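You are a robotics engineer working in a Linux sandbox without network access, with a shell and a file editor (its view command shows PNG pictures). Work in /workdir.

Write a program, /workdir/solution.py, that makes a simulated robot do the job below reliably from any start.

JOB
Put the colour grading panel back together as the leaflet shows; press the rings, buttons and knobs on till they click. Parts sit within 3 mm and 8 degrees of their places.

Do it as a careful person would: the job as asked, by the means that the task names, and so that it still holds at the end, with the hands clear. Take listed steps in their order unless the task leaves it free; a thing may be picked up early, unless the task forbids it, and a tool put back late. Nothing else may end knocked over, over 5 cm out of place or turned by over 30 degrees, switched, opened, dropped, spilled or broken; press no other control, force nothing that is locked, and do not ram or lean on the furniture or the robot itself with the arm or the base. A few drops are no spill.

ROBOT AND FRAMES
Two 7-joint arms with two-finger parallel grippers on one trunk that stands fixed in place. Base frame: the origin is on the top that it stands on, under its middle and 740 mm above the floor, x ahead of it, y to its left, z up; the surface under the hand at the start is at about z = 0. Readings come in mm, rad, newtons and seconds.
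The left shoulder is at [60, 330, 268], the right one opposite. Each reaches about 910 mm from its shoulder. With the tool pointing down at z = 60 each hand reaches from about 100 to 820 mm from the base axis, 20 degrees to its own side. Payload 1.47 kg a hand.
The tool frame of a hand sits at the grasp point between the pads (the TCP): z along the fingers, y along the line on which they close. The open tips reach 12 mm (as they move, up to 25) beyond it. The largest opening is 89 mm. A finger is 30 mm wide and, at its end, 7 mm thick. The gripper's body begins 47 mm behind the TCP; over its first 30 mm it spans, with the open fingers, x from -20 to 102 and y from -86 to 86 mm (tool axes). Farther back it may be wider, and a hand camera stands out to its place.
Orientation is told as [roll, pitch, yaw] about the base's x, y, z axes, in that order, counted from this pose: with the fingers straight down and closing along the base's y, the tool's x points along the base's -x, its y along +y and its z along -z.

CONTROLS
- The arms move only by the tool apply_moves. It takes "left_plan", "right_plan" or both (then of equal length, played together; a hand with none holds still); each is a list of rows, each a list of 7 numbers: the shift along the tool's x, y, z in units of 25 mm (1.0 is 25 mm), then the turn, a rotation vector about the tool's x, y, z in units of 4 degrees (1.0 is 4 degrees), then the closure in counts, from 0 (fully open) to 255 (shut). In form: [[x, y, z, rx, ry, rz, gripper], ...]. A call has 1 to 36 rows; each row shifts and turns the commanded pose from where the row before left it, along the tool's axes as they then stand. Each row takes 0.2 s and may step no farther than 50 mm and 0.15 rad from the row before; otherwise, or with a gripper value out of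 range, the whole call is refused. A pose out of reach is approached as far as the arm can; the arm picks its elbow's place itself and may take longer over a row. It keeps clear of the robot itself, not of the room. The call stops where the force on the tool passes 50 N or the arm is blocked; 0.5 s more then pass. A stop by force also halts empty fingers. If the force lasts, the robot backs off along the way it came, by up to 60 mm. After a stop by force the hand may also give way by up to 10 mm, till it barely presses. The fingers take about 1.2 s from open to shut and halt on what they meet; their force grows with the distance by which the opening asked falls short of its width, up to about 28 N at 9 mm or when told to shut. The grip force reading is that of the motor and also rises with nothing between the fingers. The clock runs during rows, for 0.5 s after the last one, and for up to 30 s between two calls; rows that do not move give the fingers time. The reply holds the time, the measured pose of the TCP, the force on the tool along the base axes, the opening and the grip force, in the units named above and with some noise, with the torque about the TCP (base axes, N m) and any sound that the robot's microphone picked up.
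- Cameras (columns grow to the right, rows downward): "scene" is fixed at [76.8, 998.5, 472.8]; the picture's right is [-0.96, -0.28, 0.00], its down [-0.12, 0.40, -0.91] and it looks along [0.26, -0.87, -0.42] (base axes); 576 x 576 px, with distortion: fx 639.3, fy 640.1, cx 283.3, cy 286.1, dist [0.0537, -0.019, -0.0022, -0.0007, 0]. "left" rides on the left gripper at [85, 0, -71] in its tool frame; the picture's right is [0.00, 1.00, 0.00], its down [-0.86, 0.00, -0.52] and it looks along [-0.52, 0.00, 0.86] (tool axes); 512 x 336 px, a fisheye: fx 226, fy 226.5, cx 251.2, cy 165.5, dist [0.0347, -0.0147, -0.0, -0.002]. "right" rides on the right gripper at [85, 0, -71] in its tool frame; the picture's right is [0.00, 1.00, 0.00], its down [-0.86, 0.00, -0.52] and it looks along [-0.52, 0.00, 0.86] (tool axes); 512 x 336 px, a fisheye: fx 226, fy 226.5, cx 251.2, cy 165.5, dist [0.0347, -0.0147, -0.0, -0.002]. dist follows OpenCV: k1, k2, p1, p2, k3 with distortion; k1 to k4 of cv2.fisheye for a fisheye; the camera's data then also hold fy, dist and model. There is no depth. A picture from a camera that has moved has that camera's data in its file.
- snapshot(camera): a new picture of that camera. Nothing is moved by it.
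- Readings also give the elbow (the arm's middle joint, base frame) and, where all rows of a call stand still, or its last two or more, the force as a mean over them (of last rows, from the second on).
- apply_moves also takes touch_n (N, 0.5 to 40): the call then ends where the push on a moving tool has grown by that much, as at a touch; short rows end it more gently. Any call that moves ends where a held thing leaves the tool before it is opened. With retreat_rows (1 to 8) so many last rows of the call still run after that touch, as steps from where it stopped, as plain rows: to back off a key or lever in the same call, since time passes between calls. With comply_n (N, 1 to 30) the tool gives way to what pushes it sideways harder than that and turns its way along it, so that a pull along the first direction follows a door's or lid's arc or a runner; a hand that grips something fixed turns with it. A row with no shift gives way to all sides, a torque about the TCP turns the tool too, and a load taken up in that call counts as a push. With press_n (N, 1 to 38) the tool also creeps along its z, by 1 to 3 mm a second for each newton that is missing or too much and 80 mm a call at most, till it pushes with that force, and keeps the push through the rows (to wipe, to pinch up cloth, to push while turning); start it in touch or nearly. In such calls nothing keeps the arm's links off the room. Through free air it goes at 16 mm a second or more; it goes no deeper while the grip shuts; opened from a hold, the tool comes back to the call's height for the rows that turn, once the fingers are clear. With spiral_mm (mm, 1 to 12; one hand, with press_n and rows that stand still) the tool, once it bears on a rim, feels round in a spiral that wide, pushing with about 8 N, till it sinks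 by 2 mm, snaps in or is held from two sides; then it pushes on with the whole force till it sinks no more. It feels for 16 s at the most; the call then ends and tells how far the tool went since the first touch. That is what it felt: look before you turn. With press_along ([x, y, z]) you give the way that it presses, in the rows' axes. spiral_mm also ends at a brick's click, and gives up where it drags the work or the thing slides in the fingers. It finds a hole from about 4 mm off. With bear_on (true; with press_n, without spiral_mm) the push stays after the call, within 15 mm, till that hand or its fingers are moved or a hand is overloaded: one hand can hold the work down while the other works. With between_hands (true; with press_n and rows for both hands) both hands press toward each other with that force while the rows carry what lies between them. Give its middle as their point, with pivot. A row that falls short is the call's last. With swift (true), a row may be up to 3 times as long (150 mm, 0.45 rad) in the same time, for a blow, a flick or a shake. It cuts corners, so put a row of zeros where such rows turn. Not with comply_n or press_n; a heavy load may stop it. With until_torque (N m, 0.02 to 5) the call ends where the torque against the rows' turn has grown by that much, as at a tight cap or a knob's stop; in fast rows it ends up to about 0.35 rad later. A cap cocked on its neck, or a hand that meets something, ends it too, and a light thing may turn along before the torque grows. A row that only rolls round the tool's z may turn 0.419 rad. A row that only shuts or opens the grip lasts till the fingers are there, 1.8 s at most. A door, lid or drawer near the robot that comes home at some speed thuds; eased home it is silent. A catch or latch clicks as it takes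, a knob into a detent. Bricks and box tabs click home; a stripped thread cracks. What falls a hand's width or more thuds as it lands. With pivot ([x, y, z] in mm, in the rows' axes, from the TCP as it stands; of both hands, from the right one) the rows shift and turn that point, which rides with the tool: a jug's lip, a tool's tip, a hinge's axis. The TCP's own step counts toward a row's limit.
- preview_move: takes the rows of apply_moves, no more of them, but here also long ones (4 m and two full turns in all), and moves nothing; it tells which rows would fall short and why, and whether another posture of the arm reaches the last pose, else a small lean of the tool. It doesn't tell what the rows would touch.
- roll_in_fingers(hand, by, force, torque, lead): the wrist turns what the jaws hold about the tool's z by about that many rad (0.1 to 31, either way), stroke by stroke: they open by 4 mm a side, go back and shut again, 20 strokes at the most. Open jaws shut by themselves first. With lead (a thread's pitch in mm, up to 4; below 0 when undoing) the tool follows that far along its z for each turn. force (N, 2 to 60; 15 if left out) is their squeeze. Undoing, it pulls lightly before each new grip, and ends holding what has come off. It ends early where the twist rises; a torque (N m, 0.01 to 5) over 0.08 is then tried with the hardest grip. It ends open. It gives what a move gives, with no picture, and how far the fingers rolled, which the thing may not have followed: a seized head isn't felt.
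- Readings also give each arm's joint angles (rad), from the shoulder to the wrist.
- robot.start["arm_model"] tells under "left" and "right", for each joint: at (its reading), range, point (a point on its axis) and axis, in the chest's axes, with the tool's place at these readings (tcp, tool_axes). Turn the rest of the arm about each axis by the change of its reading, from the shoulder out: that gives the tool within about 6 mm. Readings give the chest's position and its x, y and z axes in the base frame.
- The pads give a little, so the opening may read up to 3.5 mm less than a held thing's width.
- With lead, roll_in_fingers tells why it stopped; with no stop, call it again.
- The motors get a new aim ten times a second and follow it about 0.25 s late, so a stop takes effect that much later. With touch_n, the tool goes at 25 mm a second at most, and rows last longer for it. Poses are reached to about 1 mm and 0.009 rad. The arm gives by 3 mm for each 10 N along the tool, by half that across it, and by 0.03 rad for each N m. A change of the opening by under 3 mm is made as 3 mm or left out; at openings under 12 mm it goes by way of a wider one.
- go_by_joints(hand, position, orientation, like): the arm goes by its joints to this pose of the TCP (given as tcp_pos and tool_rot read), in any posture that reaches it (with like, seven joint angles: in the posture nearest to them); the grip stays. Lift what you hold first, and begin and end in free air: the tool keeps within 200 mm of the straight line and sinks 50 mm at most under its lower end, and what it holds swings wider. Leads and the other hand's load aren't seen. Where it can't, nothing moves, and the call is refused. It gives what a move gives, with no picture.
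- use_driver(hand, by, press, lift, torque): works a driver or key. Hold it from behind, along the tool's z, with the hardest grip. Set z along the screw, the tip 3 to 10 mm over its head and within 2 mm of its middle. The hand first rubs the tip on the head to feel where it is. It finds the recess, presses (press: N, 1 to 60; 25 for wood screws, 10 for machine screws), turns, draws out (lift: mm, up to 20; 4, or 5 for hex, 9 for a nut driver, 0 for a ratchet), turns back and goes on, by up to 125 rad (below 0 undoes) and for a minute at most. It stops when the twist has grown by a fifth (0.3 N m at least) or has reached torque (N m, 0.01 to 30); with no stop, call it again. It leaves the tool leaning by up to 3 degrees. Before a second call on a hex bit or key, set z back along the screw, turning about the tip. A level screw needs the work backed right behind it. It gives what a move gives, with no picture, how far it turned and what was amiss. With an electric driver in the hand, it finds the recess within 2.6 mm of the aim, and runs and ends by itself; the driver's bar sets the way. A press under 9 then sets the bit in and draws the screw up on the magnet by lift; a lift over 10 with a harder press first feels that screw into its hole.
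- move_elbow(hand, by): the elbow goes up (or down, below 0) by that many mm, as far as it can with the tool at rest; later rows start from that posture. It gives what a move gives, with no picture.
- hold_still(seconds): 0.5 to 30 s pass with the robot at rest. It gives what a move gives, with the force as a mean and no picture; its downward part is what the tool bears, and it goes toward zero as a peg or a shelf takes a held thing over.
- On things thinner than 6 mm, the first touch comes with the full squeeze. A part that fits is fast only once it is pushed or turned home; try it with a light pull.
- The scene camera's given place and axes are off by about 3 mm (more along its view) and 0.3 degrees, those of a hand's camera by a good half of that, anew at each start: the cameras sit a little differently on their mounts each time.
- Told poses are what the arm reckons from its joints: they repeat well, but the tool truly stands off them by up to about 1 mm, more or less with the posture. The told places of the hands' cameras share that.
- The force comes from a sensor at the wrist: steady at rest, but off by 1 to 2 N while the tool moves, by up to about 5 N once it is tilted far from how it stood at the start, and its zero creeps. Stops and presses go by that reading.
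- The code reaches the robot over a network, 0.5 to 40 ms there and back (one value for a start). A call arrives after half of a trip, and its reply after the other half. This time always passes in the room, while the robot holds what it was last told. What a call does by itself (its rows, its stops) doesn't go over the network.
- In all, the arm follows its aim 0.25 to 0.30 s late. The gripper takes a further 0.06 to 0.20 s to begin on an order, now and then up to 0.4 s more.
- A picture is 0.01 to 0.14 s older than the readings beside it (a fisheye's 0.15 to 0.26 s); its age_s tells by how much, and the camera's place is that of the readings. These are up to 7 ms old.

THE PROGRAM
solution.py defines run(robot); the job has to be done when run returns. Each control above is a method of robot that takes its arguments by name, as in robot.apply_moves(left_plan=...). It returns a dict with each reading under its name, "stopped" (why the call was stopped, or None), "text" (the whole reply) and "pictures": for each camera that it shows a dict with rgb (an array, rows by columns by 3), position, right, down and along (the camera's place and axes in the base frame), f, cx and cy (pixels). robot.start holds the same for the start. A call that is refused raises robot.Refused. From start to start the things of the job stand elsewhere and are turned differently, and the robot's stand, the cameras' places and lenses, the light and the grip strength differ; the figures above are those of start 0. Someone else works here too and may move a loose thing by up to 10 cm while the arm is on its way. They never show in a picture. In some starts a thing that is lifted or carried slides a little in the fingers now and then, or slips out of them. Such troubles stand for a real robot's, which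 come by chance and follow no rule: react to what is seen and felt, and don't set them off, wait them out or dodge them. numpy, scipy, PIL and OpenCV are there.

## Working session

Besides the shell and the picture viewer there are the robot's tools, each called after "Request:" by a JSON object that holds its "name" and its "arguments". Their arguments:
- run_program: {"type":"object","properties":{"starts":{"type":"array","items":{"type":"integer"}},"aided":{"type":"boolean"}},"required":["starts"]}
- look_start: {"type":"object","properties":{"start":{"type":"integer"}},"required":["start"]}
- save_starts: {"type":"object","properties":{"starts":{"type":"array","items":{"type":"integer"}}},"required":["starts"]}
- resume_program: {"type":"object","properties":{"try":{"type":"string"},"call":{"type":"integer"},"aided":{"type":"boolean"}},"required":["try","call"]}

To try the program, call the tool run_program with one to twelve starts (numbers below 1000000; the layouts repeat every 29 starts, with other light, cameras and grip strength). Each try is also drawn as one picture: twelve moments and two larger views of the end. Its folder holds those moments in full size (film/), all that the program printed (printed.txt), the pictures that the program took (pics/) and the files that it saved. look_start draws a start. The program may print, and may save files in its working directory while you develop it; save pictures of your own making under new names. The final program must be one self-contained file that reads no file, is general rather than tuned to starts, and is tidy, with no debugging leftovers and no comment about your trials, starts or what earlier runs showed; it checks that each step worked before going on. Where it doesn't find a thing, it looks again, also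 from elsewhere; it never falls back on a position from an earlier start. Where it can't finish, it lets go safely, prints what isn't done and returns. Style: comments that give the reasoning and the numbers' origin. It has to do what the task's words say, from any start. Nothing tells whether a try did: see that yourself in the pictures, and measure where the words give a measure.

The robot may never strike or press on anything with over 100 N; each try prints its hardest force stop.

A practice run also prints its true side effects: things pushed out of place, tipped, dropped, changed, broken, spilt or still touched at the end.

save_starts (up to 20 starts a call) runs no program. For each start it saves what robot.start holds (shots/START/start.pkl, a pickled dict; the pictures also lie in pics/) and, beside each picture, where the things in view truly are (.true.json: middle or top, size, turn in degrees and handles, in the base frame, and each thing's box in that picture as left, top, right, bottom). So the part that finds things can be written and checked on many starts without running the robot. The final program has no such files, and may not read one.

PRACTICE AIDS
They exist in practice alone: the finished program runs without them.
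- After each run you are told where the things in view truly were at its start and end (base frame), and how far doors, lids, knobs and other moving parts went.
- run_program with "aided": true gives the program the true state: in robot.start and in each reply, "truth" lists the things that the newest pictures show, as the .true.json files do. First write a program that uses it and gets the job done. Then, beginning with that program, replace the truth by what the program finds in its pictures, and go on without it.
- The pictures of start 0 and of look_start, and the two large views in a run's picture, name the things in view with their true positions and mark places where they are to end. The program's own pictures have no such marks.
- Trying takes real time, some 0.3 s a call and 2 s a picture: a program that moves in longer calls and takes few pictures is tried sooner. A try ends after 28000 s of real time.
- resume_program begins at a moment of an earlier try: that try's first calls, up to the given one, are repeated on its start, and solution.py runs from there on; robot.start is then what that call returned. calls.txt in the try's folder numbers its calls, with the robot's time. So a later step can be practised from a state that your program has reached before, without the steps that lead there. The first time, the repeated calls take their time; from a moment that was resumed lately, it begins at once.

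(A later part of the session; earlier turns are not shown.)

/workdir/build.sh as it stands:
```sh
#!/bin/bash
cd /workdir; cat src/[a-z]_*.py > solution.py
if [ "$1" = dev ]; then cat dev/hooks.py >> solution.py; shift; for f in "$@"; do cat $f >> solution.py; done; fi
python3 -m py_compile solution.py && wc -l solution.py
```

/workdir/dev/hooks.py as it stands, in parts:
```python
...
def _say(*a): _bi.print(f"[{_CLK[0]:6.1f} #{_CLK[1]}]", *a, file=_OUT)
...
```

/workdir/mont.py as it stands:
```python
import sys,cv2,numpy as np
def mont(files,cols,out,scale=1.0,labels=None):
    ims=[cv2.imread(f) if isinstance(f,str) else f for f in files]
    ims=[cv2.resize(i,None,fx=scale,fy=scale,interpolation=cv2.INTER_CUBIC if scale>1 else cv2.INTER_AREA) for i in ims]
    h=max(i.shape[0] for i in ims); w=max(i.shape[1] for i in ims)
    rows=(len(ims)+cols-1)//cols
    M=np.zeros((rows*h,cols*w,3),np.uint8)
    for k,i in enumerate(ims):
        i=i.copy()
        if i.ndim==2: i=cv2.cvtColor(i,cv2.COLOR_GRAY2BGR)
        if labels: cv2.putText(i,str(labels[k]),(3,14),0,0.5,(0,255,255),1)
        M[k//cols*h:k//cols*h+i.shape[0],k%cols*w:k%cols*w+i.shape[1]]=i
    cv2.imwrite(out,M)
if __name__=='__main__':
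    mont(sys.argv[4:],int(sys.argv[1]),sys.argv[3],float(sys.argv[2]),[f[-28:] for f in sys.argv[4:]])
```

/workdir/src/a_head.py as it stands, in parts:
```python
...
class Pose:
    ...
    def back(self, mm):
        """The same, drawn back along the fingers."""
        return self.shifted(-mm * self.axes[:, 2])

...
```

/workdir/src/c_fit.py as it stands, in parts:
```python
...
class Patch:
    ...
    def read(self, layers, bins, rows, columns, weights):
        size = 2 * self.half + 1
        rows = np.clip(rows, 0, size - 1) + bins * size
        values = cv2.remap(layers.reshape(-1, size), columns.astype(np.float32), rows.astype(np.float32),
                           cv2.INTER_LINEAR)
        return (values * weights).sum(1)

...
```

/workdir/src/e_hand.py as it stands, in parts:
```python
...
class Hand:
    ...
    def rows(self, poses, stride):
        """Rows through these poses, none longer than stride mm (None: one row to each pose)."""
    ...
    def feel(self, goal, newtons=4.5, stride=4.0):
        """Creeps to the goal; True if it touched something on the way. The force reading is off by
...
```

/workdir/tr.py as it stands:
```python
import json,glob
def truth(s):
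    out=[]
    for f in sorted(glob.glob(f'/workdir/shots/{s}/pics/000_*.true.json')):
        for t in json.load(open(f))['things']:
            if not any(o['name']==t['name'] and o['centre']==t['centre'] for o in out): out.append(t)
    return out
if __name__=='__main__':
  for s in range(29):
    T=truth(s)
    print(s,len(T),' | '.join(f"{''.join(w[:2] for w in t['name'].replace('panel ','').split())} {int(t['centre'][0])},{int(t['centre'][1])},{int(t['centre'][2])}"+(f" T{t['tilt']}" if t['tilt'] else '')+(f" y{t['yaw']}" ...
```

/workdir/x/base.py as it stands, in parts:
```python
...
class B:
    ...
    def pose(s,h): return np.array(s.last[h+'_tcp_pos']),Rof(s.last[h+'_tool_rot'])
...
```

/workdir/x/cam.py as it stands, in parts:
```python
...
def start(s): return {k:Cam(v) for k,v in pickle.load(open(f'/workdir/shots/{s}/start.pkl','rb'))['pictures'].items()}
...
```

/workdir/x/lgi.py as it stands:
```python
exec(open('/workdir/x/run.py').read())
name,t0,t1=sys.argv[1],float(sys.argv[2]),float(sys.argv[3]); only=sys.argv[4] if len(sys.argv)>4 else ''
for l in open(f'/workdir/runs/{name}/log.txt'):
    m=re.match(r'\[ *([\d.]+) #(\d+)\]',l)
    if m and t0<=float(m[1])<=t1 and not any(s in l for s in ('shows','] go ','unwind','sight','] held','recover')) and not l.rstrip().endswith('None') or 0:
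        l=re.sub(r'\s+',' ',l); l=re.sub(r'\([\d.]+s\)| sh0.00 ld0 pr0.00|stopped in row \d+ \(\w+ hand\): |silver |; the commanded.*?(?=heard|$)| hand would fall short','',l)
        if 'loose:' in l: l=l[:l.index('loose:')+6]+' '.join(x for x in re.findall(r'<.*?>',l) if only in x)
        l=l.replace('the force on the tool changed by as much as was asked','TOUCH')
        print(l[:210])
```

```bash
cd /workdir && sed -n 148,222p runs/018_start5/log.txt | grep -v "] go " | cut -c1-330 | sed 's/ sh0.00 ld0 pr0.00//g'
```

```text
[ 403.0 #261]   call right {'touch_n': 4.5} [245.1, -148.3, 38.5] F [0.2, 0.3, 0.7] w 31.6 None
[ 405.8 #263] pick right <yellow button [ 245.3 -148.1   16.3] T0 sh0.57 ld37 pr1.50> <seat yellow button -56> -> <grasp <[ 245.3 -148.1   39. ] y-150 l0> w19.00000000000004 o32.00000000000004 dTrue> (0.4s)
[ 409.6 #266] sight True [338.55  40.91] 345.35 d [-0.25 -0.57] labels 6
[ 409.6 #266] held button [ 0.1  0.  22.3] seen (array([-1.6,  0. ,  2.2]), 'perp 0.3', 'T2') TRUE [-0.3  0.8  0.3] T0
[ 414.3 #268]   call right {'touch_n': 5} [289.9, 76.2, 78.2] F [0.0, 0.1, 0.7] w 19.2 stopped in row 15 (right hand): the force on the tool changed by as much as was asked; the commanded pose now 
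[ 417.0 #269]   call right {'press_n': 20, 'spiral_mm': 4} [290.0, 75.6, 72.6] F [0.8, 0.4, 1.6] w 19.2 stopped in row 2 (right hand): it sank and bears again, or is held from two sides; the commanded pose is now t the right tool went since the first touch: [0.1, -0.5, -5.6] heard: snap
[ 419.1 #271] insert right <seat yellow button -56> -> True (0.2s)
[ 424.0 #274] examine right <red button [ 236.9 -256.6   16.3] T0 sh0.32 ld14 pr1.05> -> <red button [ 237.8 -257.3   16.3] T0 sh0.51 ld18 pr1.05> (0.3s)
[ 427.7 #278]   call right {'touch_n': 4.5} [237.2, -257.1, 77.9] F [0.0, 0.4, 0.2] w 31.9 None right hand out of reach, approached as far as the arm can: row 3 (row 3: the arm would meet the robot's body; short by 4.0 mm and 0.0 rad)
[ 429.1 #279] !! red button: the red button wasn't between the fingers
[ 435.9 #284] unwind right <[ 260. -520.  260.] y136 l0> -> None [-0.6, -0.7, -0.2, 2.5, -0.1, 1.3, 0.1] (0.0s)
[ 435.9 #284] recover right <seat red button 0> -> None (0.0s)
[ 439.1 #287] loose: <blue knob [ 501.4 -247.1   18.8] T0 sh0.48 ld10 pr1.34> <silver knob [ 473.2 -322.6   18.8] T0 sh0.39 ld8 pr1.27> <green knob [ 276.  -347.4   18.8] T0 sh0.43 ld9 pr1.27> <silver knob [ 437.3 -385.6   18.8] T0 sh0.39 ld7 pr1.26> <red knob [ 347.8 -292.6   18.8] T0 sh0.38 ld14 pr1.22> <silver knob [ 340.7 -3
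[ 439.1 #287] hunt <seat red button 0> [ 237.7 -257.3   16.3] -> None (0.9s)
[ 441.3 #290] examine right <red button [ 237.4 -257.    16.3] T0 sh0.47 ld13 pr1.27> -> <red button [ 237.6 -256.7   16.3] T0 sh0.50 ld18 pr1.27> (0.2s)
[ 446.8 #294]   call right {'touch_n': 4.5} [237.4, -256.6, 79.8] F [0.3, 0.3, 0.2] w 31.9 None right hand out of reach, approached as far as the arm can: row 2 (row 2: the arm would meet the robot's body; short by 3.0 mm and 0.0 rad)
[ 448.2 #295] !! red button: the red button wasn't between the fingers
[ 452.9 #298] recover right <seat red button 0> -> None (0.0s)
[ 455.9 #301] loose: <blue knob [ 501.4 -247.1   18.8] T0 sh0.48 ld10 pr1.34> <silver knob [ 473.2 -322.6   18.8] T0 sh0.39 ld8 pr1.27> <green knob [ 276.  -347.4   18.8] T0 sh0.43 ld9 pr1.27> <silver knob [ 437.3 -385.6   18.8] T0 sh0.39 ld7 pr1.26> <red knob [ 347.8 -292.6   18.8] T0 sh0.38 ld14 pr1.22> <silver knob [ 340.7 -3
[ 455.9 #301] hunt <seat red button 0> [ 237.5 -256.8   16.3] -> None (0.8s)
[ 457.9 #304] examine right <red button [ 237.6 -256.4   16.3] T0 sh0.47 ld13 pr1.28> -> <red button [ 237.5 -256.7   16.3] T0 sh0.53 ld18 pr1.28> (0.2s)
[ 466.8 #308]   call right {'touch_n': 4.5} [237.4, -256.2, 78.1] F [0.3, 0.5, 0.1] w 32.4 None right hand out of reach, approached as far as the arm can: row 3 (row 3: the arm would meet the robot's body; short by 4.0 mm and 0.0 rad)
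[ 468.1 #309] !! red button: the red button wasn't between the fingers
[ 474.8 #312] recover right <seat red button 0> -> None (0.0s)
[ 478.5 #315] loose: <blue knob [ 501.4 -247.1   18.8] T0 sh0.48 ld10 pr1.34> <silver knob [ 473.2 -322.6   18.8] T0 sh0.39 ld8 pr1.27> <green knob [ 276.  -347.4   18.8] T0 sh0.43 ld9 pr1.27> <silver knob [ 437.3 -385.6   18.8] T0 sh0.39 ld7 pr1.26> <red knob [ 347.8 -292.6   18.8] T0 sh0.38 ld14 pr1.22> <silver knob [ 340.7 -3
[ 478.5 #315] hunt <seat red button 0> [ 237.4 -256.9   16.3] -> None (1.0s)
[ 480.7 #318] examine right <red button [ 238.  -256.1   16.3] T0 sh0.47 ld12 pr1.28> -> <red button [ 238.1 -257.    16.3] T0 sh0.53 ld18 pr1.28> (0.2s)
[ 504.6 #322]   call right {'touch_n': 4.5} [238.1, -256.4, 80.0] F [0.1, 0.0, 0.1] w 32.4 None right hand out of reach, approached as far as the arm can: row 2 (row 2: the arm would meet the robot's body; short by 4.0 mm and 0.0 rad)
[ 506.0 #323] !! red button: the red button wasn't between the fingers
[ 512.8 #328] unwind right <[ 260. -520.  260.] y136 l0> -> None [-0.6, -0.7, -0.2, 2.6, -0.1, 1.3, 0.1] (0.0s)
[ 512.8 #328] recover right <seat red button 0> -> None (0.0s)
[ 515.9 #331] loose: <blue knob [ 501.4 -247.1   18.8] T0 sh0.48 ld10 pr1.34> <silver knob [ 473.2 -322.6   18.8] T0 sh0.39 ld8 pr1.27> <green knob [ 276.  -347.4   18.8] T0 sh0.43 ld9 pr1.27> <silver knob [ 437.3 -385.6   18.8] T0 sh0.39 ld7 pr1.26> <silver knob [ 340.7 -334.4   18.8] T0 sh0.32 ld11 pr1.20> <silver knob [400.2 
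[ 515.9 #331] hunt <seat red button 0> [ 237.9 -257.    16.3] -> None (1.0s)
[ 518.1 #334] examine right <red button [ 237.6 -256.5   16.3] T0 sh0.49 ld12 pr1.30> -> <red button [ 237.6 -257.    16.3] T0 sh0.52 ld18 pr1.30> (0.2s)
[ 548.7 #338]   call right {'touch_n': 4.5} [237.8, -256.7, 79.3] F [0.2, 0.4, 0.5] w 31.9 None right hand out of reach, approached as far as the arm can: row 3 (row 3: the arm would meet the robot's body; short by 4.0 mm and 0.0 rad)
[ 550.1 #339] !! red button: the red button wasn't between the fingers
[ 554.8 #342] recover right <seat red button 0> -> None (0.0s)
[ 557.8 #345] loose: <blue knob [ 501.4 -247.1   18.8] T0 sh0.48 ld10 pr1.34> <silver knob [ 473.2 -322.6   18.8] T0 sh0.39 ld8 pr1.27> <green knob [ 276.  -347.4   18.8] T0 sh0.43 ld9 pr1.27> <silver knob [ 437.3 -385.6   18.8] T0 sh0.39 ld7 pr1.26> <silver knob [ 340.7 -334.4   18.8] T0 sh0.32 ld11 pr1.20> <silver knob [400.2 
[ 557.8 #345] hunt <seat red button 0> [ 237.5 -257.    16.3] -> None (1.0s)
[ 560.0 #348] examine right <red button [ 237.9 -256.1   16.3] T0 sh0.48 ld12 pr1.29> -> <red button [ 237.8 -256.7   16.3] T0 sh0.52 ld19 pr1.29> (0.2s)
[ 592.6 #352]   call right {'touch_n': 4.5} [238.1, -256.1, 78.6] F [0.5, 0.0, 0.3] w 31.9 None right hand out of reach, approached as far as the arm can: row 3 (row 3: the arm would meet the robot's body; short by 4.0 mm and 0.0 rad)
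[ 594.0 #353] !! red button: the red button wasn't between the fingers
[ 600.7 #356] recover right <seat red button 0> -> None (0.0s)
[ 604.4 #359] loose: <blue knob [ 501.4 -247.1   18.8] T0 sh0.48 ld10 pr1.34> <silver knob [ 473.2 -322.6   18.8] T0 sh0.39 ld8 pr1.27> <green knob [ 276.  -347.4   18.8] T0 sh0.43 ld9 pr1.27> <silver knob [ 437.3 -385.6   18.8] T0 sh0.39 ld7 pr1.26> <silver knob [ 340.7 -334.4   18.8] T0 sh0.32 ld11 pr1.20> <silver knob [400.2 
[ 604.4 #359] hunt <seat red button 0> [ 237.5 -256.8   16.3] -> None (0.9s)
[ 606.6 #362] examine right <red button [ 237.1 -257.1   16.3] T0 sh0.49 ld12 pr1.29> -> <red button [ 237.6 -256.8   16.3] T0 sh0.53 ld17 pr1.29> (0.2s)
[ 645.7 #367]   call right {'touch_n': 4.5} [238.1, -256.9, 38.5] F [0.3, -0.1, 0.2] w 32.4 None
[ 648.0 #369] pick right <red button [ 237.6 -256.8   16.3] T0 sh0.53 ld17 pr1.29> <seat red button 0> -> <grasp <[ 237.6 -256.8   39. ] y14 l0> w19.000000000000014 o32.000000000000014 dTrue> (26.5s)
[ 657.9 #372] unwind right <[ 260. -520.  260.] y136 l0> -> None [-0.6, -0.7, -0.2, 2.6, -0.1, 1.3, 0.1] (0.0s)
[ 664.9 #375] sight True [338.85  40.96] 345.39 d [0.3  0.04] labels 6
[ 664.9 #375] held button [ 0.4  0.  22.3] seen (array([-1.4,  0.1,  5.9]), 'perp 2.9', 'T1') TRUE [-0.2  0.   2.7] T0
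[ 664.9 #375] insert right <seat red button 0> -> False (0.2s)
```

```bash
cd /workdir && sed -n 153,222p runs/018_start5/log.txt | grep -E "\] go |preview|call" | cut -c1-200; echo; sed -n 90,101p runs/018_start12/log.txt | grep -v loose: | cut -c1-330; echo;  sed -n 152,215p runs/018_start12/log.txt | grep -E "\] go |preview|call|pick" | cut -c1-250; echo; sed -n 135,144p runs/018_start15/log.txt | grep -v loose: | cut -c1-330; echo; sed -n 92,101p runs/018_start17/log.txt | grep -v loose: | cut -c1-330
```

```text
[ 414.3 #268]   call right {'touch_n': 5} [289.9, 76.2, 78.2] F [0.0, 0.1, 0.7] w 19.2 stopped in row 15 (right hand): the force on the tool changed by as much as was asked; the commanded pose now 
[ 417.0 #269]   call right {'press_n': 20, 'spiral_mm': 4} [290.0, 75.6, 72.6] F [0.8, 0.4, 1.6] w 19.2 stopped in row 2 (right hand): it sank and bears again, or is held from two sides; the commanded
[ 424.0 #273] go right -> <[ 197.1 -181.7  107.5] y106 l14> [0.0, -0.8, 0.7, 2.9, 0.6, 1.2, 1.6] (0.1s)
[ 426.2 #276] go right -> <grasp <[ 237.8 -257.3   39. ] y105 l0> w19.00000000000002 o32.00000000000002 dTrue> [0.1, -0.9, 0.4, 3.2, 0.4, 0.9, 1.4] (0.0s)
[ 427.7 #278]   call right {'touch_n': 4.5} [237.2, -257.1, 77.9] F [0.0, 0.4, 0.2] w 31.9 None right hand out of reach, approached as far as the arm can: row 3 (row 3: the arm would meet the robot's 
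[ 439.1 #286] go right -> <[ 197.1 -182.6  162.5] y106 l14> [-0.2, -1.0, 0.8, 2.8, 0.6, 1.5, 1.4] (0.0s)
[ 441.3 #289] go right -> <[ 196.7 -182.3  107.5] y107 l14> [-0.2, -0.9, 1.0, 2.8, 0.8, 1.4, 1.4] (0.0s)
[ 445.6 #292] go right -> <grasp <[ 237.6 -256.7   39. ] y-165 l0> w19.000000000000004 o32.0 dTrue> [0.1, -0.9, 0.4, 3.2, 0.4, 0.9, -0.1] (0.1s)
[ 446.8 #294]   call right {'touch_n': 4.5} [237.4, -256.6, 79.8] F [0.3, 0.3, 0.2] w 31.9 None right hand out of reach, approached as far as the arm can: row 2 (row 2: the arm would meet the robot's 
[ 455.9 #300] go right -> <[ 196.7 -182.1  162.5] y107 l14> [-0.2, -1.0, 0.8, 2.8, 0.6, 1.6, 1.4] (0.0s)
[ 457.9 #303] go right -> <[ 196.6 -181.9  107.5] y107 l14> [-0.2, -1.0, 1.0, 2.9, 0.8, 1.4, 1.4] (0.0s)
[ 465.3 #306] go right -> <grasp <[ 237.5 -256.7   39. ] y-76 l0> w19.0 o32.0 dTrue> [0.2, -0.9, 0.2, 3.2, 0.2, 0.9, -1.6] (1.2s)
[ 466.8 #308]   call right {'touch_n': 4.5} [237.4, -256.2, 78.1] F [0.3, 0.5, 0.1] w 32.4 None right hand out of reach, approached as far as the arm can: row 3 (row 3: the arm would meet the robot's 
[ 478.5 #314] go right -> <[ 196.7 -182.2  162.5] y107 l14> [-0.2, -1.0, 0.8, 2.8, 0.6, 1.6, 1.4] (0.0s)
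[ 480.7 #317] go right -> <[ 197.4 -181.5  107.5] y106 l14> [-0.2, -0.9, 1.0, 2.8, 0.8, 1.4, 1.4] (0.0s)
[ 503.3 #320] go right -> <grasp <[ 238.1 -257.    39. ] y105 l0> w19.00000000000002 o32.00000000000002 dTrue> [0.1, -0.9, 0.4, 3.2, 0.4, 0.9, 1.4] (20.2s)
[ 504.6 #322]   call right {'touch_n': 4.5} [238.1, -256.4, 80.0] F [0.1, 0.0, 0.1] w 32.4 None right hand out of reach, approached as far as the arm can: row 2 (row 2: the arm would meet the robot's 
[ 515.9 #330] go right -> <[ 197.1 -182.3  162.5] y107 l14> [-0.2, -1.0, 0.8, 2.8, 0.6, 1.6, 1.4] (0.0s)
[ 518.1 #333] go right -> <[ 196.9 -181.9  107.5] y107 l14> [-0.2, -1.0, 1.0, 2.8, 0.8, 1.4, 1.4] (0.0s)
[ 547.2 #336] go right -> <grasp <[ 237.6 -257.    39. ] y-165 l0> w19.00000000000002 o32.00000000000002 dTrue> [0.1, -0.9, 0.4, 3.2, 0.4, 0.9, -0.2] (24.9s)
[ 548.7 #338]   call right {'touch_n': 4.5} [237.8, -256.7, 79.3] F [0.2, 0.4, 0.5] w 31.9 None right hand out of reach, approached as far as the arm can: row 3 (row 3: the arm would meet the robot's 
[ 557.8 #344] go right -> <[ 196.9 -182.3  162.5] y106 l14> [-0.2, -1.0, 0.8, 2.8, 0.6, 1.6, 1.4] (0.0s)
[ 560.0 #347] go right -> <[ 197.4 -181.4  107.5] y106 l14> [-0.2, -1.0, 1.0, 2.8, 0.8, 1.4, 1.4] (0.0s)
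[ 591.0 #350] go right -> <grasp <[ 237.8 -256.7   39. ] y-75 l0> w18.999999999999996 o31.999999999999996 dTrue> [0.2, -0.9, 0.2, 3.2, 0.3, 0.9, -1.6] (24.9s)
[ 592.6 #352]   call right {'touch_n': 4.5} [238.1, -256.1, 78.6] F [0.5, 0.0, 0.3] w 31.9 None right hand out of reach, approached as far as the arm can: row 3 (row 3: the arm would meet the robot's 
[ 604.4 #358] go right -> <[ 197.4 -181.9  162.5] y106 l14> [-0.2, -1.0, 0.8, 2.8, 0.6, 1.5, 1.4] (0.0s)
[ 606.6 #361] go right -> <[ 196.8 -182.3  107.5] y106 l14> [-0.2, -0.9, 0.9, 2.9, 0.7, 1.3, 1.4] (0.0s)
[ 641.5 #365] go right -> <grasp <[ 237.6 -256.8   39. ] y14 l0> w19.000000000000014 o32.000000000000014 dTrue> [0.6, -0.9, -0.3, 3.2, -0.3, 0.9, -2.8] (26.0s)
[ 645.7 #367]   call right {'touch_n': 4.5} [238.1, -256.9, 38.5] F [0.3, -0.1, 0.2] w 32.4 None
[ 664.9 #374] go right -> <[344.   61.8  72.9] y-105 l0> [0.4, 0.3, 0.6, 2.2, -0.2, 0.8, -0.2] (0.1s)
[ 668.4 #377] go right -> <[370.5 214.7  38.6] y-120 l0> [0.7, 0.8, 0.5, 1.5, -0.4, 0.9, 0.2] (0.0s)

[ 258.8 #171] sight True [352.44  86.22] 273.2 d [-0.18 -0.13] labels 6
[ 258.8 #171] shows <seat silver ring -114> -> True (0.0s)
[ 258.8 #171] shows <seat silver ring 0> -> True (0.0s)
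[ 258.8 #171] shows <seat silver ring 114> -> True (0.0s)
[ 267.1 #174] go right -> <[ 234.8 -182.9   95. ] y-73 l0> [0.7, -0.7, 0.0, 3.0, 0.0, 0.8, -1.2] (0.1s)
[ 267.1 #175] examine right <white button [ 210.6 -101.4   16.3] T0 sh0.24 ld5 pr0.89> -> <white button [ 209.8 -101.9   16.3] T0 sh0.52 ld21 pr0.97> (0.4s)
[ 267.1 #175]   TRUE yellow panel button [281.0, -143.0, 16.0] T 0
[ 269.6 #177] go right -> <grasp <[ 209.8 -101.9   39. ] y-108 l0> w18.999999999999996 o31.999999999999996 dTrue> [0.7, -0.4, 0.3, 2.9, 0.2, 0.7, -0.4] (0.1s)
[ 272.9 #179]   call right {'touch_n': 4.5} [210.0, -102.0, 39.1] F [-0.1, -0.7, -0.4] w 31.5 None
[ 274.2 #180] !! white button: the white button wasn't between the fingers
[ 280.2 #183] recover right <seat white button -112> -> None (0.0s)
[ 284.4 #185] go right -> <[127.3 -82.1 150. ] y167 l0> [0.5, -0.9, 0.8, 2.8, 0.7, 1.2, 1.0] (0.0s)

[ 407.9 #267]   call right {'touch_n': 5} [378.3, 31.6, 72.2] F [0.5, 0.3, -2.1] w 18.9 stopped in row 18 (right hand): the force on the tool changed by as much as was asked; the commanded pose now  heard: snap
[ 413.8 #271] go right -> <[ 228.6 -223.7  107.5] y93 l14> [0.2, -0.6, 0.3, 2.9, 0.3, 1.1, 1.8] (0.0s)
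[ 416.3 #274] go right -> <grasp <[ 250.5 -306.6   39. ] y126 l0> w19.000000000000007 o32.00000000000001 dTrue> [-0.1, -0.9, 0.3, 3.2, 0.3, 0.9, 0.9] (0.0s)
[ 417.8 #276]   call right {'touch_n': 4.5} [249.8, -306.6, 80.2] F [0.2, -0.4, -0.3] w 32.3 None right hand out of reach, approached as far as the arm can: row 2 (row 2: the arm would meet the robot's body; short by 4.0 mm and 0.0 rad)
[ 425.8 #282] go right -> <[ 270.6 -224.   150. ] y76 l0> [-0.2, -1.0, 0.7, 2.9, 0.6, 1.2, 1.8] (0.0s)
[ 428.0 #285] go right -> <[ 269.3 -224.5   95. ] y76 l0> [-0.2, -0.8, 0.8, 3.0, 0.7, 1.0, 1.7] (0.0s)
[ 432.8 #288] go right -> <grasp <[ 250.1 -306.5   39. ] y-143 l0> w19.000000000000025 o32.00000000000003 dTrue> [-0.1, -0.9, 0.3, 3.2, 0.3, 0.9, -0.8] (0.1s)
[ 434.1 #290]   call right {'touch_n': 4.5} [250.1, -306.5, 81.1] F [0.1, -0.5, 0.0] w 32.3 None right hand out of reach, approached as far as the arm can: row 2 (row 2: the arm would meet the robot's body; short by 4.0 mm and 0.0 rad)
[ 445.2 #296] go right -> <[ 256.1 -390.4  162.5] y-74 l14> [-0.1, -0.7, -0.1, 2.8, -0.1, 1.3, -2.0] (0.0s)
[ 447.6 #299] go right -> <[ 257.  -390.2  107.5] y-74 l14> [-0.2, -0.6, -0.1, 2.9, -0.1, 1.1, -2.0] (0.0s)
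[ 450.6 #302] go right -> <grasp <[ 250.6 -306.5   39. ] y-54 l0> w19.0 o32.0 dTrue> [-0.1, -0.9, 0.3, 3.2, 0.4, 0.9, -2.3] (0.7s)
[ 451.9 #304]   call right {'touch_n': 4.5} [250.3, -306.8, 81.2] F [0.1, -0.3, -0.1] w 32.3 None right hand out of reach, approached as far as the arm can: row 2 (row 2: the arm would meet the robot's body; short by 4.0 mm and 0.0 rad)
[ 465.3 #312] go right -> <[ 270.7 -223.8  150. ] y76 l0> [-0.3, -1.0, 0.8, 2.9, 0.7, 1.2, 1.7] (0.0s)
[ 467.9 #315] go right -> <[ 270. -223.   95.] y76 l0> [-0.3, -0.9, 0.9, 3.0, 0.8, 1.0, 1.7] (0.0s)
[ 467.9 #317]   preview right hand would fall short: row 7 (row 7: joint 4, 7 at its end (1 is at the shoulder); short by 12.0 mm and 0.0 rad; another posture of the arm reac
[ 485.4 #319] go right -> <grasp <[ 250.3 -306.4   39. ] y128 l0> w19.000000000000007 o32.00000000000001 dTrue> [-0.1, -0.9, 0.4, 3.2, 0.4, 0.9, 0.8] (14.5s)
[ 486.7 #321]   call right {'touch_n': 4.5} [250.2, -306.2, 80.0] F [-0.1, -0.3, -0.2] w 31.9 None right hand out of reach, approached as far as the arm can: row 2 (row 2: the arm would meet the robot's body; short by 4.0 mm and 0.0 rad)
[ 494.8 #327] go right -> <[ 269.9 -223.8  150. ] y77 l0> [-0.2, -1.0, 0.7, 2.9, 0.6, 1.2, 1.7] (0.0s)
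[ 497.6 #330] go right -> <[ 269.9 -223.2   95. ] y77 l0> [-0.2, -0.9, 0.8, 3.0, 0.8, 1.0, 1.7] (0.0s)
[ 518.6 #333] go right -> <grasp <[ 250.6 -306.4   39. ] y38 l0> w18.999999999999993 o31.999999999999993 dTrue> [-0.2, -0.9, 0.4, 3.2, 0.4, 0.9, 2.3] (18.2s)
[ 520.1 #335]   call right {'touch_n': 4.5} [250.3, -306.0, 79.0] F [0.1, -0.2, -0.3] w 31.9 None right hand out of reach, approached as far as the arm can: row 3 (row 3: the arm would meet the robot's body; short by 4.0 mm and 0.0 rad)
[ 531.4 #343] go right -> <[ 270.4 -223.7  150. ] y76 l0> [-0.3, -1.0, 0.8, 2.9, 0.7, 1.2, 1.7] (0.0s)
[ 534.2 #346] go right -> <[ 269.5 -223.3   95. ] y76 l0> [-0.3, -0.9, 0.9, 3.0, 0.8, 1.0, 1.7] (0.0s)
[ 560.7 #349] go right -> <grasp <[ 250.3 -306.1   39. ] y-144 l0> w18.999999999999986 o31.999999999999986 dTrue> [-0.1, -0.9, 0.4, 3.2, 0.4, 0.9, -0.7] (21.8s)
[ 562.0 #351]   call right {'touch_n': 4.5} [251.1, -306.2, 81.4] F [0.0, -0.3, 0.0] w 31.5 None right hand out of reach, approached as far as the arm can: row 2 (row 2: the arm would meet the robot's body; short by 4.0 mm and 0.0 rad)
[ 572.9 #357] go right -> <[ 256.6 -390.1  162.5] y-74 l14> [-0.1, -0.7, -0.1, 2.8, -0.1, 1.3, -2.0] (0.0s)
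[ 575.6 #360] go right -> <[ 257.1 -390.2  107.5] y-74 l14> [-0.2, -0.6, -0.1, 2.9, -0.1, 1.1, -2.0] (0.0s)
[ 597.1 #363] go right -> <grasp <[ 250.6 -306.4   39. ] y-52 l0> w19.000000000000014 o32.000000000000014 dTrue> [0.3, -0.9, -0.2, 3.2, -0.2, 0.9, -1.9] (19.1s)

[ 400.9 #241]   call right {'touch_n': 5} [360.4, 202.7, 79.6] F [-0.5, 0.2, 0.6] w 19.1 stopped in row 15 (right hand): the force on the tool changed by as much as was asked; the commanded pose now 
[ 405.3 #242]   call right {'press_n': 20, 'spiral_mm': 4} [359.7, 202.0, 73.8] F [-0.1, 1.1, 0.9] w 19.1 stopped in row 2 (right hand): it sank and bears again, or is held from two sides; the commanded pose is now t the right tool went since the first touch: [-0.7, -0.8, -5.6] heard: snap
[ 407.4 #244] insert right <seat red button 0> -> True (0.2s)
[ 410.2 #246] go right -> <[132.9 -25.3  95. ] y-180 l0> [0.8, -0.4, 0.6, 2.8, 0.3, 0.7, 1.1] (0.0s)
[ 410.2 #247] examine right <green button [217.9 -24.6  16.3] T0 sh0.23 ld9 pr0.91> -> <green button [217.9 -24.5  16.3] T0 sh0.53 ld46 pr0.98> (0.2s)
[ 410.2 #247]   TRUE green panel knob [252.0, -83.0, 19.0] T 0
[ 413.3 #249] go right -> <grasp <[217.9 -24.5  39. ] y-152 l0> w19.00000000000002 o32.00000000000002 dTrue> [0.7, -0.2, 0.4, 2.7, 0.1, 0.6, 0.5] (0.0s)
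[ 416.5 #251]   call right {'touch_n': 4.5} [218.3, -24.5, 38.0] F [-0.3, 0.2, 0.4] w 31.6 None
[ 417.8 #252] !! green button: the green button wasn't between the fingers
[ 426.3 #257] unwind right <[ 260. -520.  260.] y136 l0> -> None [-0.6, -0.7, -0.2, 2.6, -0.1, 1.3, 0.1] (0.0s)

[ 269.3 #173] shows <seat silver ring 0> -> True (0.0s)
[ 269.3 #173] shows <seat silver ring 114> -> True (0.0s)
[ 275.8 #176] go right -> <[ 225.9 -221.7  107.5] y106 l14> [-0.1, -0.7, 0.7, 2.9, 0.5, 1.2, 1.4] (0.0s)
[ 275.8 #177] examine right <white button [ 242.1 -304.3   16.3] T0 sh0.29 ld7 pr0.90> -> <white button [ 242.3 -303.8   16.3] T0 sh0.45 ld20 pr0.90> (0.4s)
[ 279.5 #179] go right -> <grasp <[ 242.3 -303.8   39. ] y150 l0> w18.999999999999996 o31.999999999999996 dTrue> [0.6, -1.1, -0.6, 3.2, -0.6, 1.0, 1.1] (0.1s)
[ 283.5 #181]   call right {'touch_n': 4.5} [242.9, -304.3, 39.5] F [-0.2, 0.2, -0.1] w 32.6 None
[ 285.8 #183] pick right <white button [ 242.3 -303.8   16.3] T0 sh0.45 ld20 pr0.90> <seat white button -112> -> <grasp <[ 242.3 -303.8   39. ] y150 l0> w18.999999999999996 o31.999999999999996 dTrue> (0.7s)
[ 293.2 #186] unwind right <[ 260. -520.  260.] y136 l0> -> None [-0.6, -0.7, -0.2, 2.6, -0.1, 1.3, 0.1] (0.0s)
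[ 302.4 #189] !! white button: the right hand fell short of its goal
[ 307.0 #193] go right -> <[495.5 120.8  39.4] y150 l0> [0.3, 0.8, 0.7, 1.5, -0.6, 1.0, 1.6] (0.0s)
```

```bash
cd /workdir && ls runs/018_start5; sed -n 274,281p runs/018_start5/calls.txt | cut -c1-600; cat x/run.py
```

```text
calls.txt
film
film.png
log.pkl
log.txt
pics
printed.txt
solution.py
274 424.0 s snapshot
275 424.4 s preview_move
276 426.2 s apply_moves
277 426.3 s snapshot
278 427.7 s apply_moves
279 429.1 s apply_moves
280 429.8 s apply_moves
281 430.8 s apply_moves
import sys,glob,pickle,os,time
sys.path.insert(0,'/workdir')
from mont import mont
from tr import truth
for f in sorted(glob.glob('/workdir/src/[a-z]_*.py')): exec(compile(open(f).read(),f,'exec'))
def loadrun(name):
    log=pickle.load(open(f'/workdir/runs/{name}/log.pkl','rb')); cams={'left':Camera(),'right':Camera()}; V=[]; room=None
    for d in log:
        if 'room' in d:
            m,p,l=d['room']; room=Room(Plate(*m,MAT_HALF,MAT_TOP),Plate(*p,PANEL_HALF,PANEL_TOP),Leaflet(*l),[Seat(k,c,uv) for k in KIT for c,uv in zip(KIT[k],SEATS[k])])
            for h in cams: cams[h].mount[:],cams[h].gains[:]=d['cams'][h]
        elif 'rgb' in d:
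            v=View(d,d['tcp'],d['R'],d['width'],cams[d['hand']]); v.hand=d['hand']; v.call=d['call']; v.held=d['held'] and Part(*d['held']); v.d=d; V.append(v)
    return V,room
def at(V,call): return min(V,key=lambda v:abs(v.call-call))
def bgr(v): return np.ascontiguousarray(v.rgb[...,::-1].astype(np.uint8))
class FakeRobot:
    def __init__(s,j=0.0):
        s.start={}
        for h,y in (('left',400),('right',-400)):
            s.start.update({h+'_tcp_pos':[330,y,120],h+'_tool_rot':[0,0,np.pi],h+'_grip_width':88,h+'_joint angles':[0,0,0,0,0,0,j]})
def F(p):
    y,l=yaw_and_lean(p.axes); return f"<{p.point.round(1)} y{np.degrees(y):.0f} l{np.degrees(norm(l)):.0f}>"
import re
def loose_from(name,n=0):
    f=f'/workdir/runs/{name}/log.txt'; f=f if os.path.exists(f) else f.replace('log.txt','printed.txt')
    l=[l for l in open(f) if 'loose:' in l][n]; out=[]
    for c,k,m,t,sh,pr in re.findall(r'<(\w+) (\w+) \[(.*?)\] T(\d+) sh(\S+) ld\S+ pr([-\d.]+)>',l):
        p=Part(k,c,np.array(m.split(),float),turn([np.radians(int(t)),0,0])); p.share=float(sh); p.promise=float(pr); out.append(p)
    return out
def P(p): return p and f"<{p.colour[:3]} {p.kind[:3]} {p.middle.round(1)} T{np.degrees(p.tilt()):.0f} sh{p.share:.2f} ld{p.lead:.0f} pr{p.promise:.2f}>"
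def lg(name,a,b,w=230,skip=('shows','] go ')):
    for l in open(f'/workdir/runs/{name}/log.txt'):
        m=re.match(r'\[ *([\d.]+) #(\d+)\]',l)
        if m and a<=int(m[2])<=b and not any(s in l for s in skip):
            l=re.sub(r'\s+',' ',l); l=re.sub(r'\([\d.]+s\)| sh0.00 ld0 pr0.00|stopped in row \d+ \(\w+ hand\): ','',l); print(l[:w])
```

```bash
cd /workdir && python3 x/lgi.py 018_start12 274 300 "white button" | cut -c1-250; echo; python3 x/lgi.py 018_start15 417 440 "green button" | cut -c1-250; echo; sed -n 96,112p runs/018_start17/log.txt | grep -v loose: | cut -c1-330; sed -n 184,192p runs/018_start17/calls.txt
cat > dev/x4.py <<'E'
def experiment(robot):
    h = Hand(robot, 'right'); h.closure = 163
    _say(h.pose.point, np.round(h.joints, 2), robot.start['right_elbow'])
    goal = h.pose.back(-45)
    def pv():
        for stride in (None, 45, 15, 4):
            _say('stride', stride, robot.preview_move(right_plan=h.rows([goal], stride))['text'][:400])
    pv()
    for by in (100, -30, 100):
        r = robot.move_elbow(hand='right', by=by); h.read(r); h.aim = h.pose
        _say('elbow', by, h.pose.point, np.round(h.joints, 2), r['right_elbow'], r['clock'], r['text'][:300])
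        pv()
    h.feel(goal); _say(h.pose.point, np.round(h.joints, 2))
E
./build.sh dev dev/x4.py
```

```text
[ 274.2 #180] !! white button: the white button wasn't between the fingers 
[ 284.4 #186] loose:<white button [ 250.5 -306.5 16.3] T0 sh0.20 ld6 pr0.83> <white button [230.8 -56.9 16.3] T0 sh0.40 ld11 pr1.12>
[ 284.4 #186] hunt <seat white button -112> [ 210. -101.9 16.3] -> None  
[ 287.6 #189] examine right <white button [230.8 -56.9 16.3] T0 sh0.40 ld11 pr1.12> -> <white button [231.1 -56.9 16.3] T0 sh0.50 ld21 pr1.12>  
[ 287.6 #189] TRUE orange trackball [313.0, -32.0, 42.0] T 20 
[ 295.2 #195] pick right <white button [231.1 -56.9 16.3] T0 sh0.50 ld21 pr1.12> <seat white button -112> -> <grasp <[231.1 -56.9 39. ] y161 l0> w19.00000000000002 o32.00000000000002 dTrue>  

[ 417.8 #252] !! green button: the green button wasn't between the fingers 
[ 430.2 #260] loose:
[ 432.8 #263] loose:<green button [282.8 -20.3 16.3] T0 sh0.42 ld23 pr1.19>
[ 432.8 #263] hunt <seat green button 56> [217.9 -24.6 16.3] -> None  
[ 436.6 #266] examine right <green button [282.8 -20.3 16.3] T0 sh0.42 ld23 pr1.19> -> <green button [282.5 -20.7 16.3] T0 sh0.55 ld48 pr1.19>  
[ 436.6 #266] TRUE green panel knob [252.0, -83.0, 19.0] T 0 

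[ 279.5 #179] go right -> <grasp <[ 242.3 -303.8   39. ] y150 l0> w18.999999999999996 o31.999999999999996 dTrue> [0.6, -1.1, -0.6, 3.2, -0.6, 1.0, 1.1] (0.1s)
[ 283.5 #181]   call right {'touch_n': 4.5} [242.9, -304.3, 39.5] F [-0.2, 0.2, -0.1] w 32.6 None
[ 285.8 #183] pick right <white button [ 242.3 -303.8   16.3] T0 sh0.45 ld20 pr0.90> <seat white button -112> -> <grasp <[ 242.3 -303.8   39. ] y150 l0> w18.999999999999996 o31.999999999999996 dTrue> (0.7s)
[ 293.2 #186] unwind right <[ 260. -520.  260.] y136 l0> -> None [-0.6, -0.7, -0.2, 2.6, -0.1, 1.3, 0.1] (0.0s)
[ 302.4 #189] !! white button: the right hand fell short of its goal
[ 307.0 #193] go right -> <[495.5 120.8  39.4] y150 l0> [0.3, 0.8, 0.7, 1.5, -0.6, 1.0, 1.6] (0.0s)
[ 310.4 #194]   call right {'touch_n': 3.5} [495.7, 121.8, 39.4] F [-0.1, 0.2, 0.3] w 19.2 None
[ 312.5 #196] set_down right <seat white button -112> -> None (0.2s)
[ 317.3 #197] recover right <seat white button -112> -> None (0.2s)
[ 320.3 #199] go left -> <[413.6 146.   95. ] y164 l0> [0.2, -0.0, 0.3, 2.5, 0.0, 0.7, 0.2] (0.0s)
[ 320.3 #200] examine left <white button [495.2 122.2  16.3] T0 sh0.00 ld0 pr1.50> -> <white button [495.5 121.5  16.3] T0 sh0.51 ld23 pr1.50> (0.2s)
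[ 322.5 #202] go left -> <grasp <[495.5 121.5  39. ] y151 l0> w18.999999999999993 o31.999999999999993 dTrue> [0.2, 0.3, 0.2, 2.2, -0.1, 0.7, -0.0] (0.0s)
[ 325.7 #204]   call left {'touch_n': 4.5} [495.4, 122.2, 39.3] F [0.4, 0.4, 0.5] w 31.8 None
[ 327.9 #206] pick left <white button [495.5 121.5  16.3] T0 sh0.51 ld23 pr1.50> <seat white button -112> -> <grasp <[495.5 121.5  39. ] y151 l0> w18.999999999999993 o31.999999999999993 dTrue> (0.4s)
[ 330.9 #208] go left -> <[360.6 212.   73.5] y179 l0> [0.2, -0.3, 0.2, 2.7, 0.1, 0.7, 0.3] (0.0s)
[ 330.9 #209] sight True [337.91 100.45] 269.24 d [-0.09  0.25] labels 6
[ 330.9 #209] held button [ 0.4  0.  22.9] seen (array([ 0.2, -0.3, -2.4]), 'perp 1.5', 'T5') TRUE [-0.1  0.   0.1] T1
184 290.2 s apply_moves
185 292.4 s go_by_joints
186 293.2 s apply_moves
187 293.2 s preview_move
188 301.0 s apply_moves
189 302.4 s apply_moves
190 303.1 s apply_moves
191 304.1 s apply_moves
192 304.3 s preview_move
2325 solution.py
```

Request:
{"name": "resume_program", "arguments": {"try": "018_start5", "call": 276}}

```text
start 5: the program ran to its end; ended at 431 s after 20 calls; force stops 0; side effects: none; picture: runs/019_start5/film.png
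truly, at the start (base frame, mm): grading panel middle [339.0, 40.0, 33.0], turned -15.0 degrees; teal trackball middle [360.0, 335.0, 33.0], turned -90.0 degrees; white trackball middle [445.0, 245.0, 33.0], turned -90.0 degrees; orange trackball middle [275.0, 245.0, 33.0], turned -90.0 degrees; trackball ring middle [270.0, 335.0, 17.0], turned -90.0 degrees; trackball ring middle [360.0, 245.0, 17.0], turned -90.0 degrees; trackball ring middle [450.0, 335.0, 17.0], turned -90.0 degrees; silver panel knob middle [473.0, -324.0, 19.0], turned -20.0 degrees; silver panel knob middle [341.0, -336.0, 19.0], turned 117.0 degrees; red panel knob middle [348.0, -294.0, 19.0], turned -140.0 degrees; green panel knob middle [276.0, -349.0, 19.0], turned -168.0 degrees; blue panel knob middle [501.0, -248.0, 19.0], turned 146.0 degrees; silver panel knob middle [437.0, -387.0, 19.0], turned 11.0 degrees; white panel button middle [223.0, -330.0, 16.0], turned 175.0 degrees; yellow panel button middle [116.0, -451.0, 6.0], turned -83.0 degrees; red panel button middle [237.0, -258.0, 16.0], turned 15.0 degrees
truly, at the end (base frame, mm): grading panel middle [339.0, 40.0, 33.0], turned -14.0 degrees; teal trackball middle [216.0, 24.0, 42.0], turned -128.0 degrees; white trackball middle [327.0, -5.0, 42.0], turned -106.0 degrees; orange trackball middle [438.0, -34.0, 42.0], turned 54.0 degrees; trackball ring middle [216.0, 24.0, 51.0], turned -170.0 degrees; trackball ring middle [327.0, -5.0, 51.0], turned -110.0 degrees; trackball ring middle [439.0, -33.0, 51.0], turned -129.0 degrees; silver panel knob middle [473.0, -324.0, 19.0], turned -20.0 degrees; silver panel knob middle [341.0, -336.0, 19.0], turned 117.0 degrees; red panel knob middle [348.0, -294.0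, 19.0], turned -140.0 degrees; green panel knob middle [276.0, -349.0, 19.0], turned -168.0 degrees; blue panel knob middle [501.0, -248.0, 19.0], turned 146.0 degrees; silver panel knob middle [437.0, -387.0, 19.0], turned 11.0 degrees; white panel button middle [236.0, 89.0, 51.0], turned 166.0 degrees; yellow panel button middle [290.0, 75.0, 51.0], turned 75.0 degrees; red panel button middle [237.0, -258.0, 16.0], turned 15.0 degrees
clock 431 calls 20 pics 0 real 9 cpu 1
```

```bash
cd /workdir && cat runs/019_start5/log.txt | grep -v "  preview" | cut -c1-420
```

```text
[   0.0 #0] [ 237.  -257.6   84. ] [ 0.1  -0.94  0.44  3.15  0.44  0.94  1.41] [-150.2, -329.1, 479.1]
[   0.0 #1] stride None right hand would fall short: row 1 (row 1: the arm would meet the robot's body; short by 45.0 mm and 0.0 rad; another posture of the arm reaches the last pose)
[   0.0 #2] stride 45 right hand would fall short: row 1, 2 (row 1: the arm would meet the robot's body; short by 23.0 mm and 0.0 rad; another posture of the arm reaches the last pose)
[   0.0 #3] stride 15 right hand would fall short: row 1, 2, 3, 4 (row 1: the arm would meet the robot's body; short by 11.0 mm and 0.0 rad; another posture of the arm reaches the last pose)
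[   0.0 #4] stride 4 right hand would fall short: row 3, 4, 5, 6, 7, 8, 9, 10, 11, 12 (row 3: the arm would meet the robot's body; short by 4.0 mm and 0.0 rad; another posture of the arm reaches the last pose)
[ 427.3 #5] elbow 100 [ 236.9 -257.6   84. ] [ 0.17 -0.92  0.34  3.16  0.34  0.91  1.48] [-142.9, -347.0, 485.0] 427.3 clock: 427.3
left_tcp_pos: [260.1, 520.4, 260.1]
left_tool_rot: [-0.003, -0.002, -2.381]
left_ft_force: [0.5, -0.3, -0.2]
left_torque: [0.06, 0.06, 0.0]
left_grip_width: 88.3
left_grip_force: 0.0
left_joint angles: [-0.562, -0.716, -0.154, 2.55, -0.106, 1.306, 0.112]
left_elbow: [-74.0, 255.1, 523.0
[ 427.3 #6] stride None right hand would fall short: row 1 (row 1: the arm would meet the robot's body; short by 39.0 mm and 0.0 rad; another posture of the arm reaches the last pose)
[ 427.3 #7] stride 45 right hand would fall short: row 1 (row 1: the arm would meet the robot's body; short by 39.0 mm and 0.0 rad; another posture of the arm reaches the last pose)
[ 427.3 #8] stride 15 right hand would fall short: row 1, 2, 3 (row 1: the arm would meet the robot's body; short by 9.0 mm and 0.0 rad; another posture of the arm reaches the last pose)
[ 427.3 #9] stride 4 right hand would fall short: row 3, 4, 5, 6, 7, 8, 9, 10, 11, 12 (row 3: the arm would meet the robot's body; short by 4.0 mm and 0.0 rad; another posture of the arm reaches the last pose)
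[ 428.4 #10] elbow -30 [ 237.3 -257.2   84.2] [ 0.11 -0.94  0.44  3.15  0.44  0.93  1.42] [-149.1, -329.8, 480.1] 428.4 clock: 428.4
left_tcp_pos: [260.1, 520.3, 260.1]
left_tool_rot: [-0.003, -0.002, -2.381]
left_ft_force: [0.5, -0.4, 0.2]
left_torque: [0.07, 0.05, 0.0]
left_grip_width: 88.3
left_grip_force: 0.0
left_joint angles: [-0.562, -0.716, -0.154, 2.55, -0.106, 1.306, 0.112]
left_elbow: [-74.0, 255.1, 523.0]
[ 428.4 #11] stride None right hand would fall short: row 1 (row 1: the arm would meet the robot's body; short by 45.0 mm and 0.0 rad; another posture of the arm reaches the last pose)
[ 428.4 #12] stride 45 right hand would fall short: row 1, 2 (row 1: the arm would meet the robot's body; short by 23.0 mm and 0.0 rad; another posture of the arm reaches the last pose)
[ 428.4 #13] stride 15 right hand would fall short: row 1, 2, 3, 4 (row 1: the arm would meet the robot's body; short by 11.0 mm and 0.0 rad; another posture of the arm reaches the last pose)
[ 428.4 #14] stride 4 right hand would fall short: row 3, 4, 5, 6, 7, 8, 9, 10, 11, 12 (row 3: the arm would meet the robot's body; short by 4.0 mm and 0.0 rad; another posture of the arm reaches the last pose)
[ 429.4 #15] elbow 100 [ 237.  -257.3   83.9] [ 0.17 -0.92  0.34  3.16  0.35  0.91  1.48] [-143.2, -346.9, 484.9] 429.4 clock: 429.4
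left_tcp_pos: [260.1, 520.4, 260.0]
left_tool_rot: [-0.003, -0.002, -2.381]
left_ft_force: [0.1, -0.4, 0.3]
left_torque: [0.07, -0.01, 0.0]
left_grip_width: 88.3
left_grip_force: 0.0
left_joint angles: [-0.562, -0.716, -0.154, 2.55, -0.106, 1.306, 0.112]
left_elbow: [-74.0, 255.1, 523.0
[ 429.4 #16] stride None right hand would fall short: row 1 (row 1: the arm would meet the robot's body; short by 39.0 mm and 0.0 rad; another posture of the arm reaches the last pose)
[ 429.4 #17] stride 45 right hand would fall short: row 1 (row 1: the arm would meet the robot's body; short by 39.0 mm and 0.0 rad; another posture of the arm reaches the last pose)
[ 429.4 #18] stride 15 right hand would fall short: row 1, 2, 3 (row 1: the arm would meet the robot's body; short by 10.0 mm and 0.0 rad; another posture of the arm reaches the last pose)
[ 429.4 #19] stride 4 right hand would fall short: row 3, 4, 5, 6, 7, 8, 9, 10, 11, 12 (row 3: the arm would meet the robot's body; short by 4.0 mm and 0.0 rad; another posture of the arm reaches the last pose)
[ 430.7 #20]   call right {'touch_n': 4.5} [237.0, -257.3, 78.0] F [0.4, 0.2, 0.3] w 31.9 None right hand out of reach, approached as far as the arm can: row 3 (row 3: the arm would meet the robot's body; short by 4.0 mm and 0.0 rad)
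[ 430.7 #20] [ 237.  -257.3   78. ] [ 0.14 -0.9   0.4   3.16  0.41  0.89  1.44]
[ 430.7 #20] !! clock 431 calls 20 pics 0 real 9 cpu 1
```

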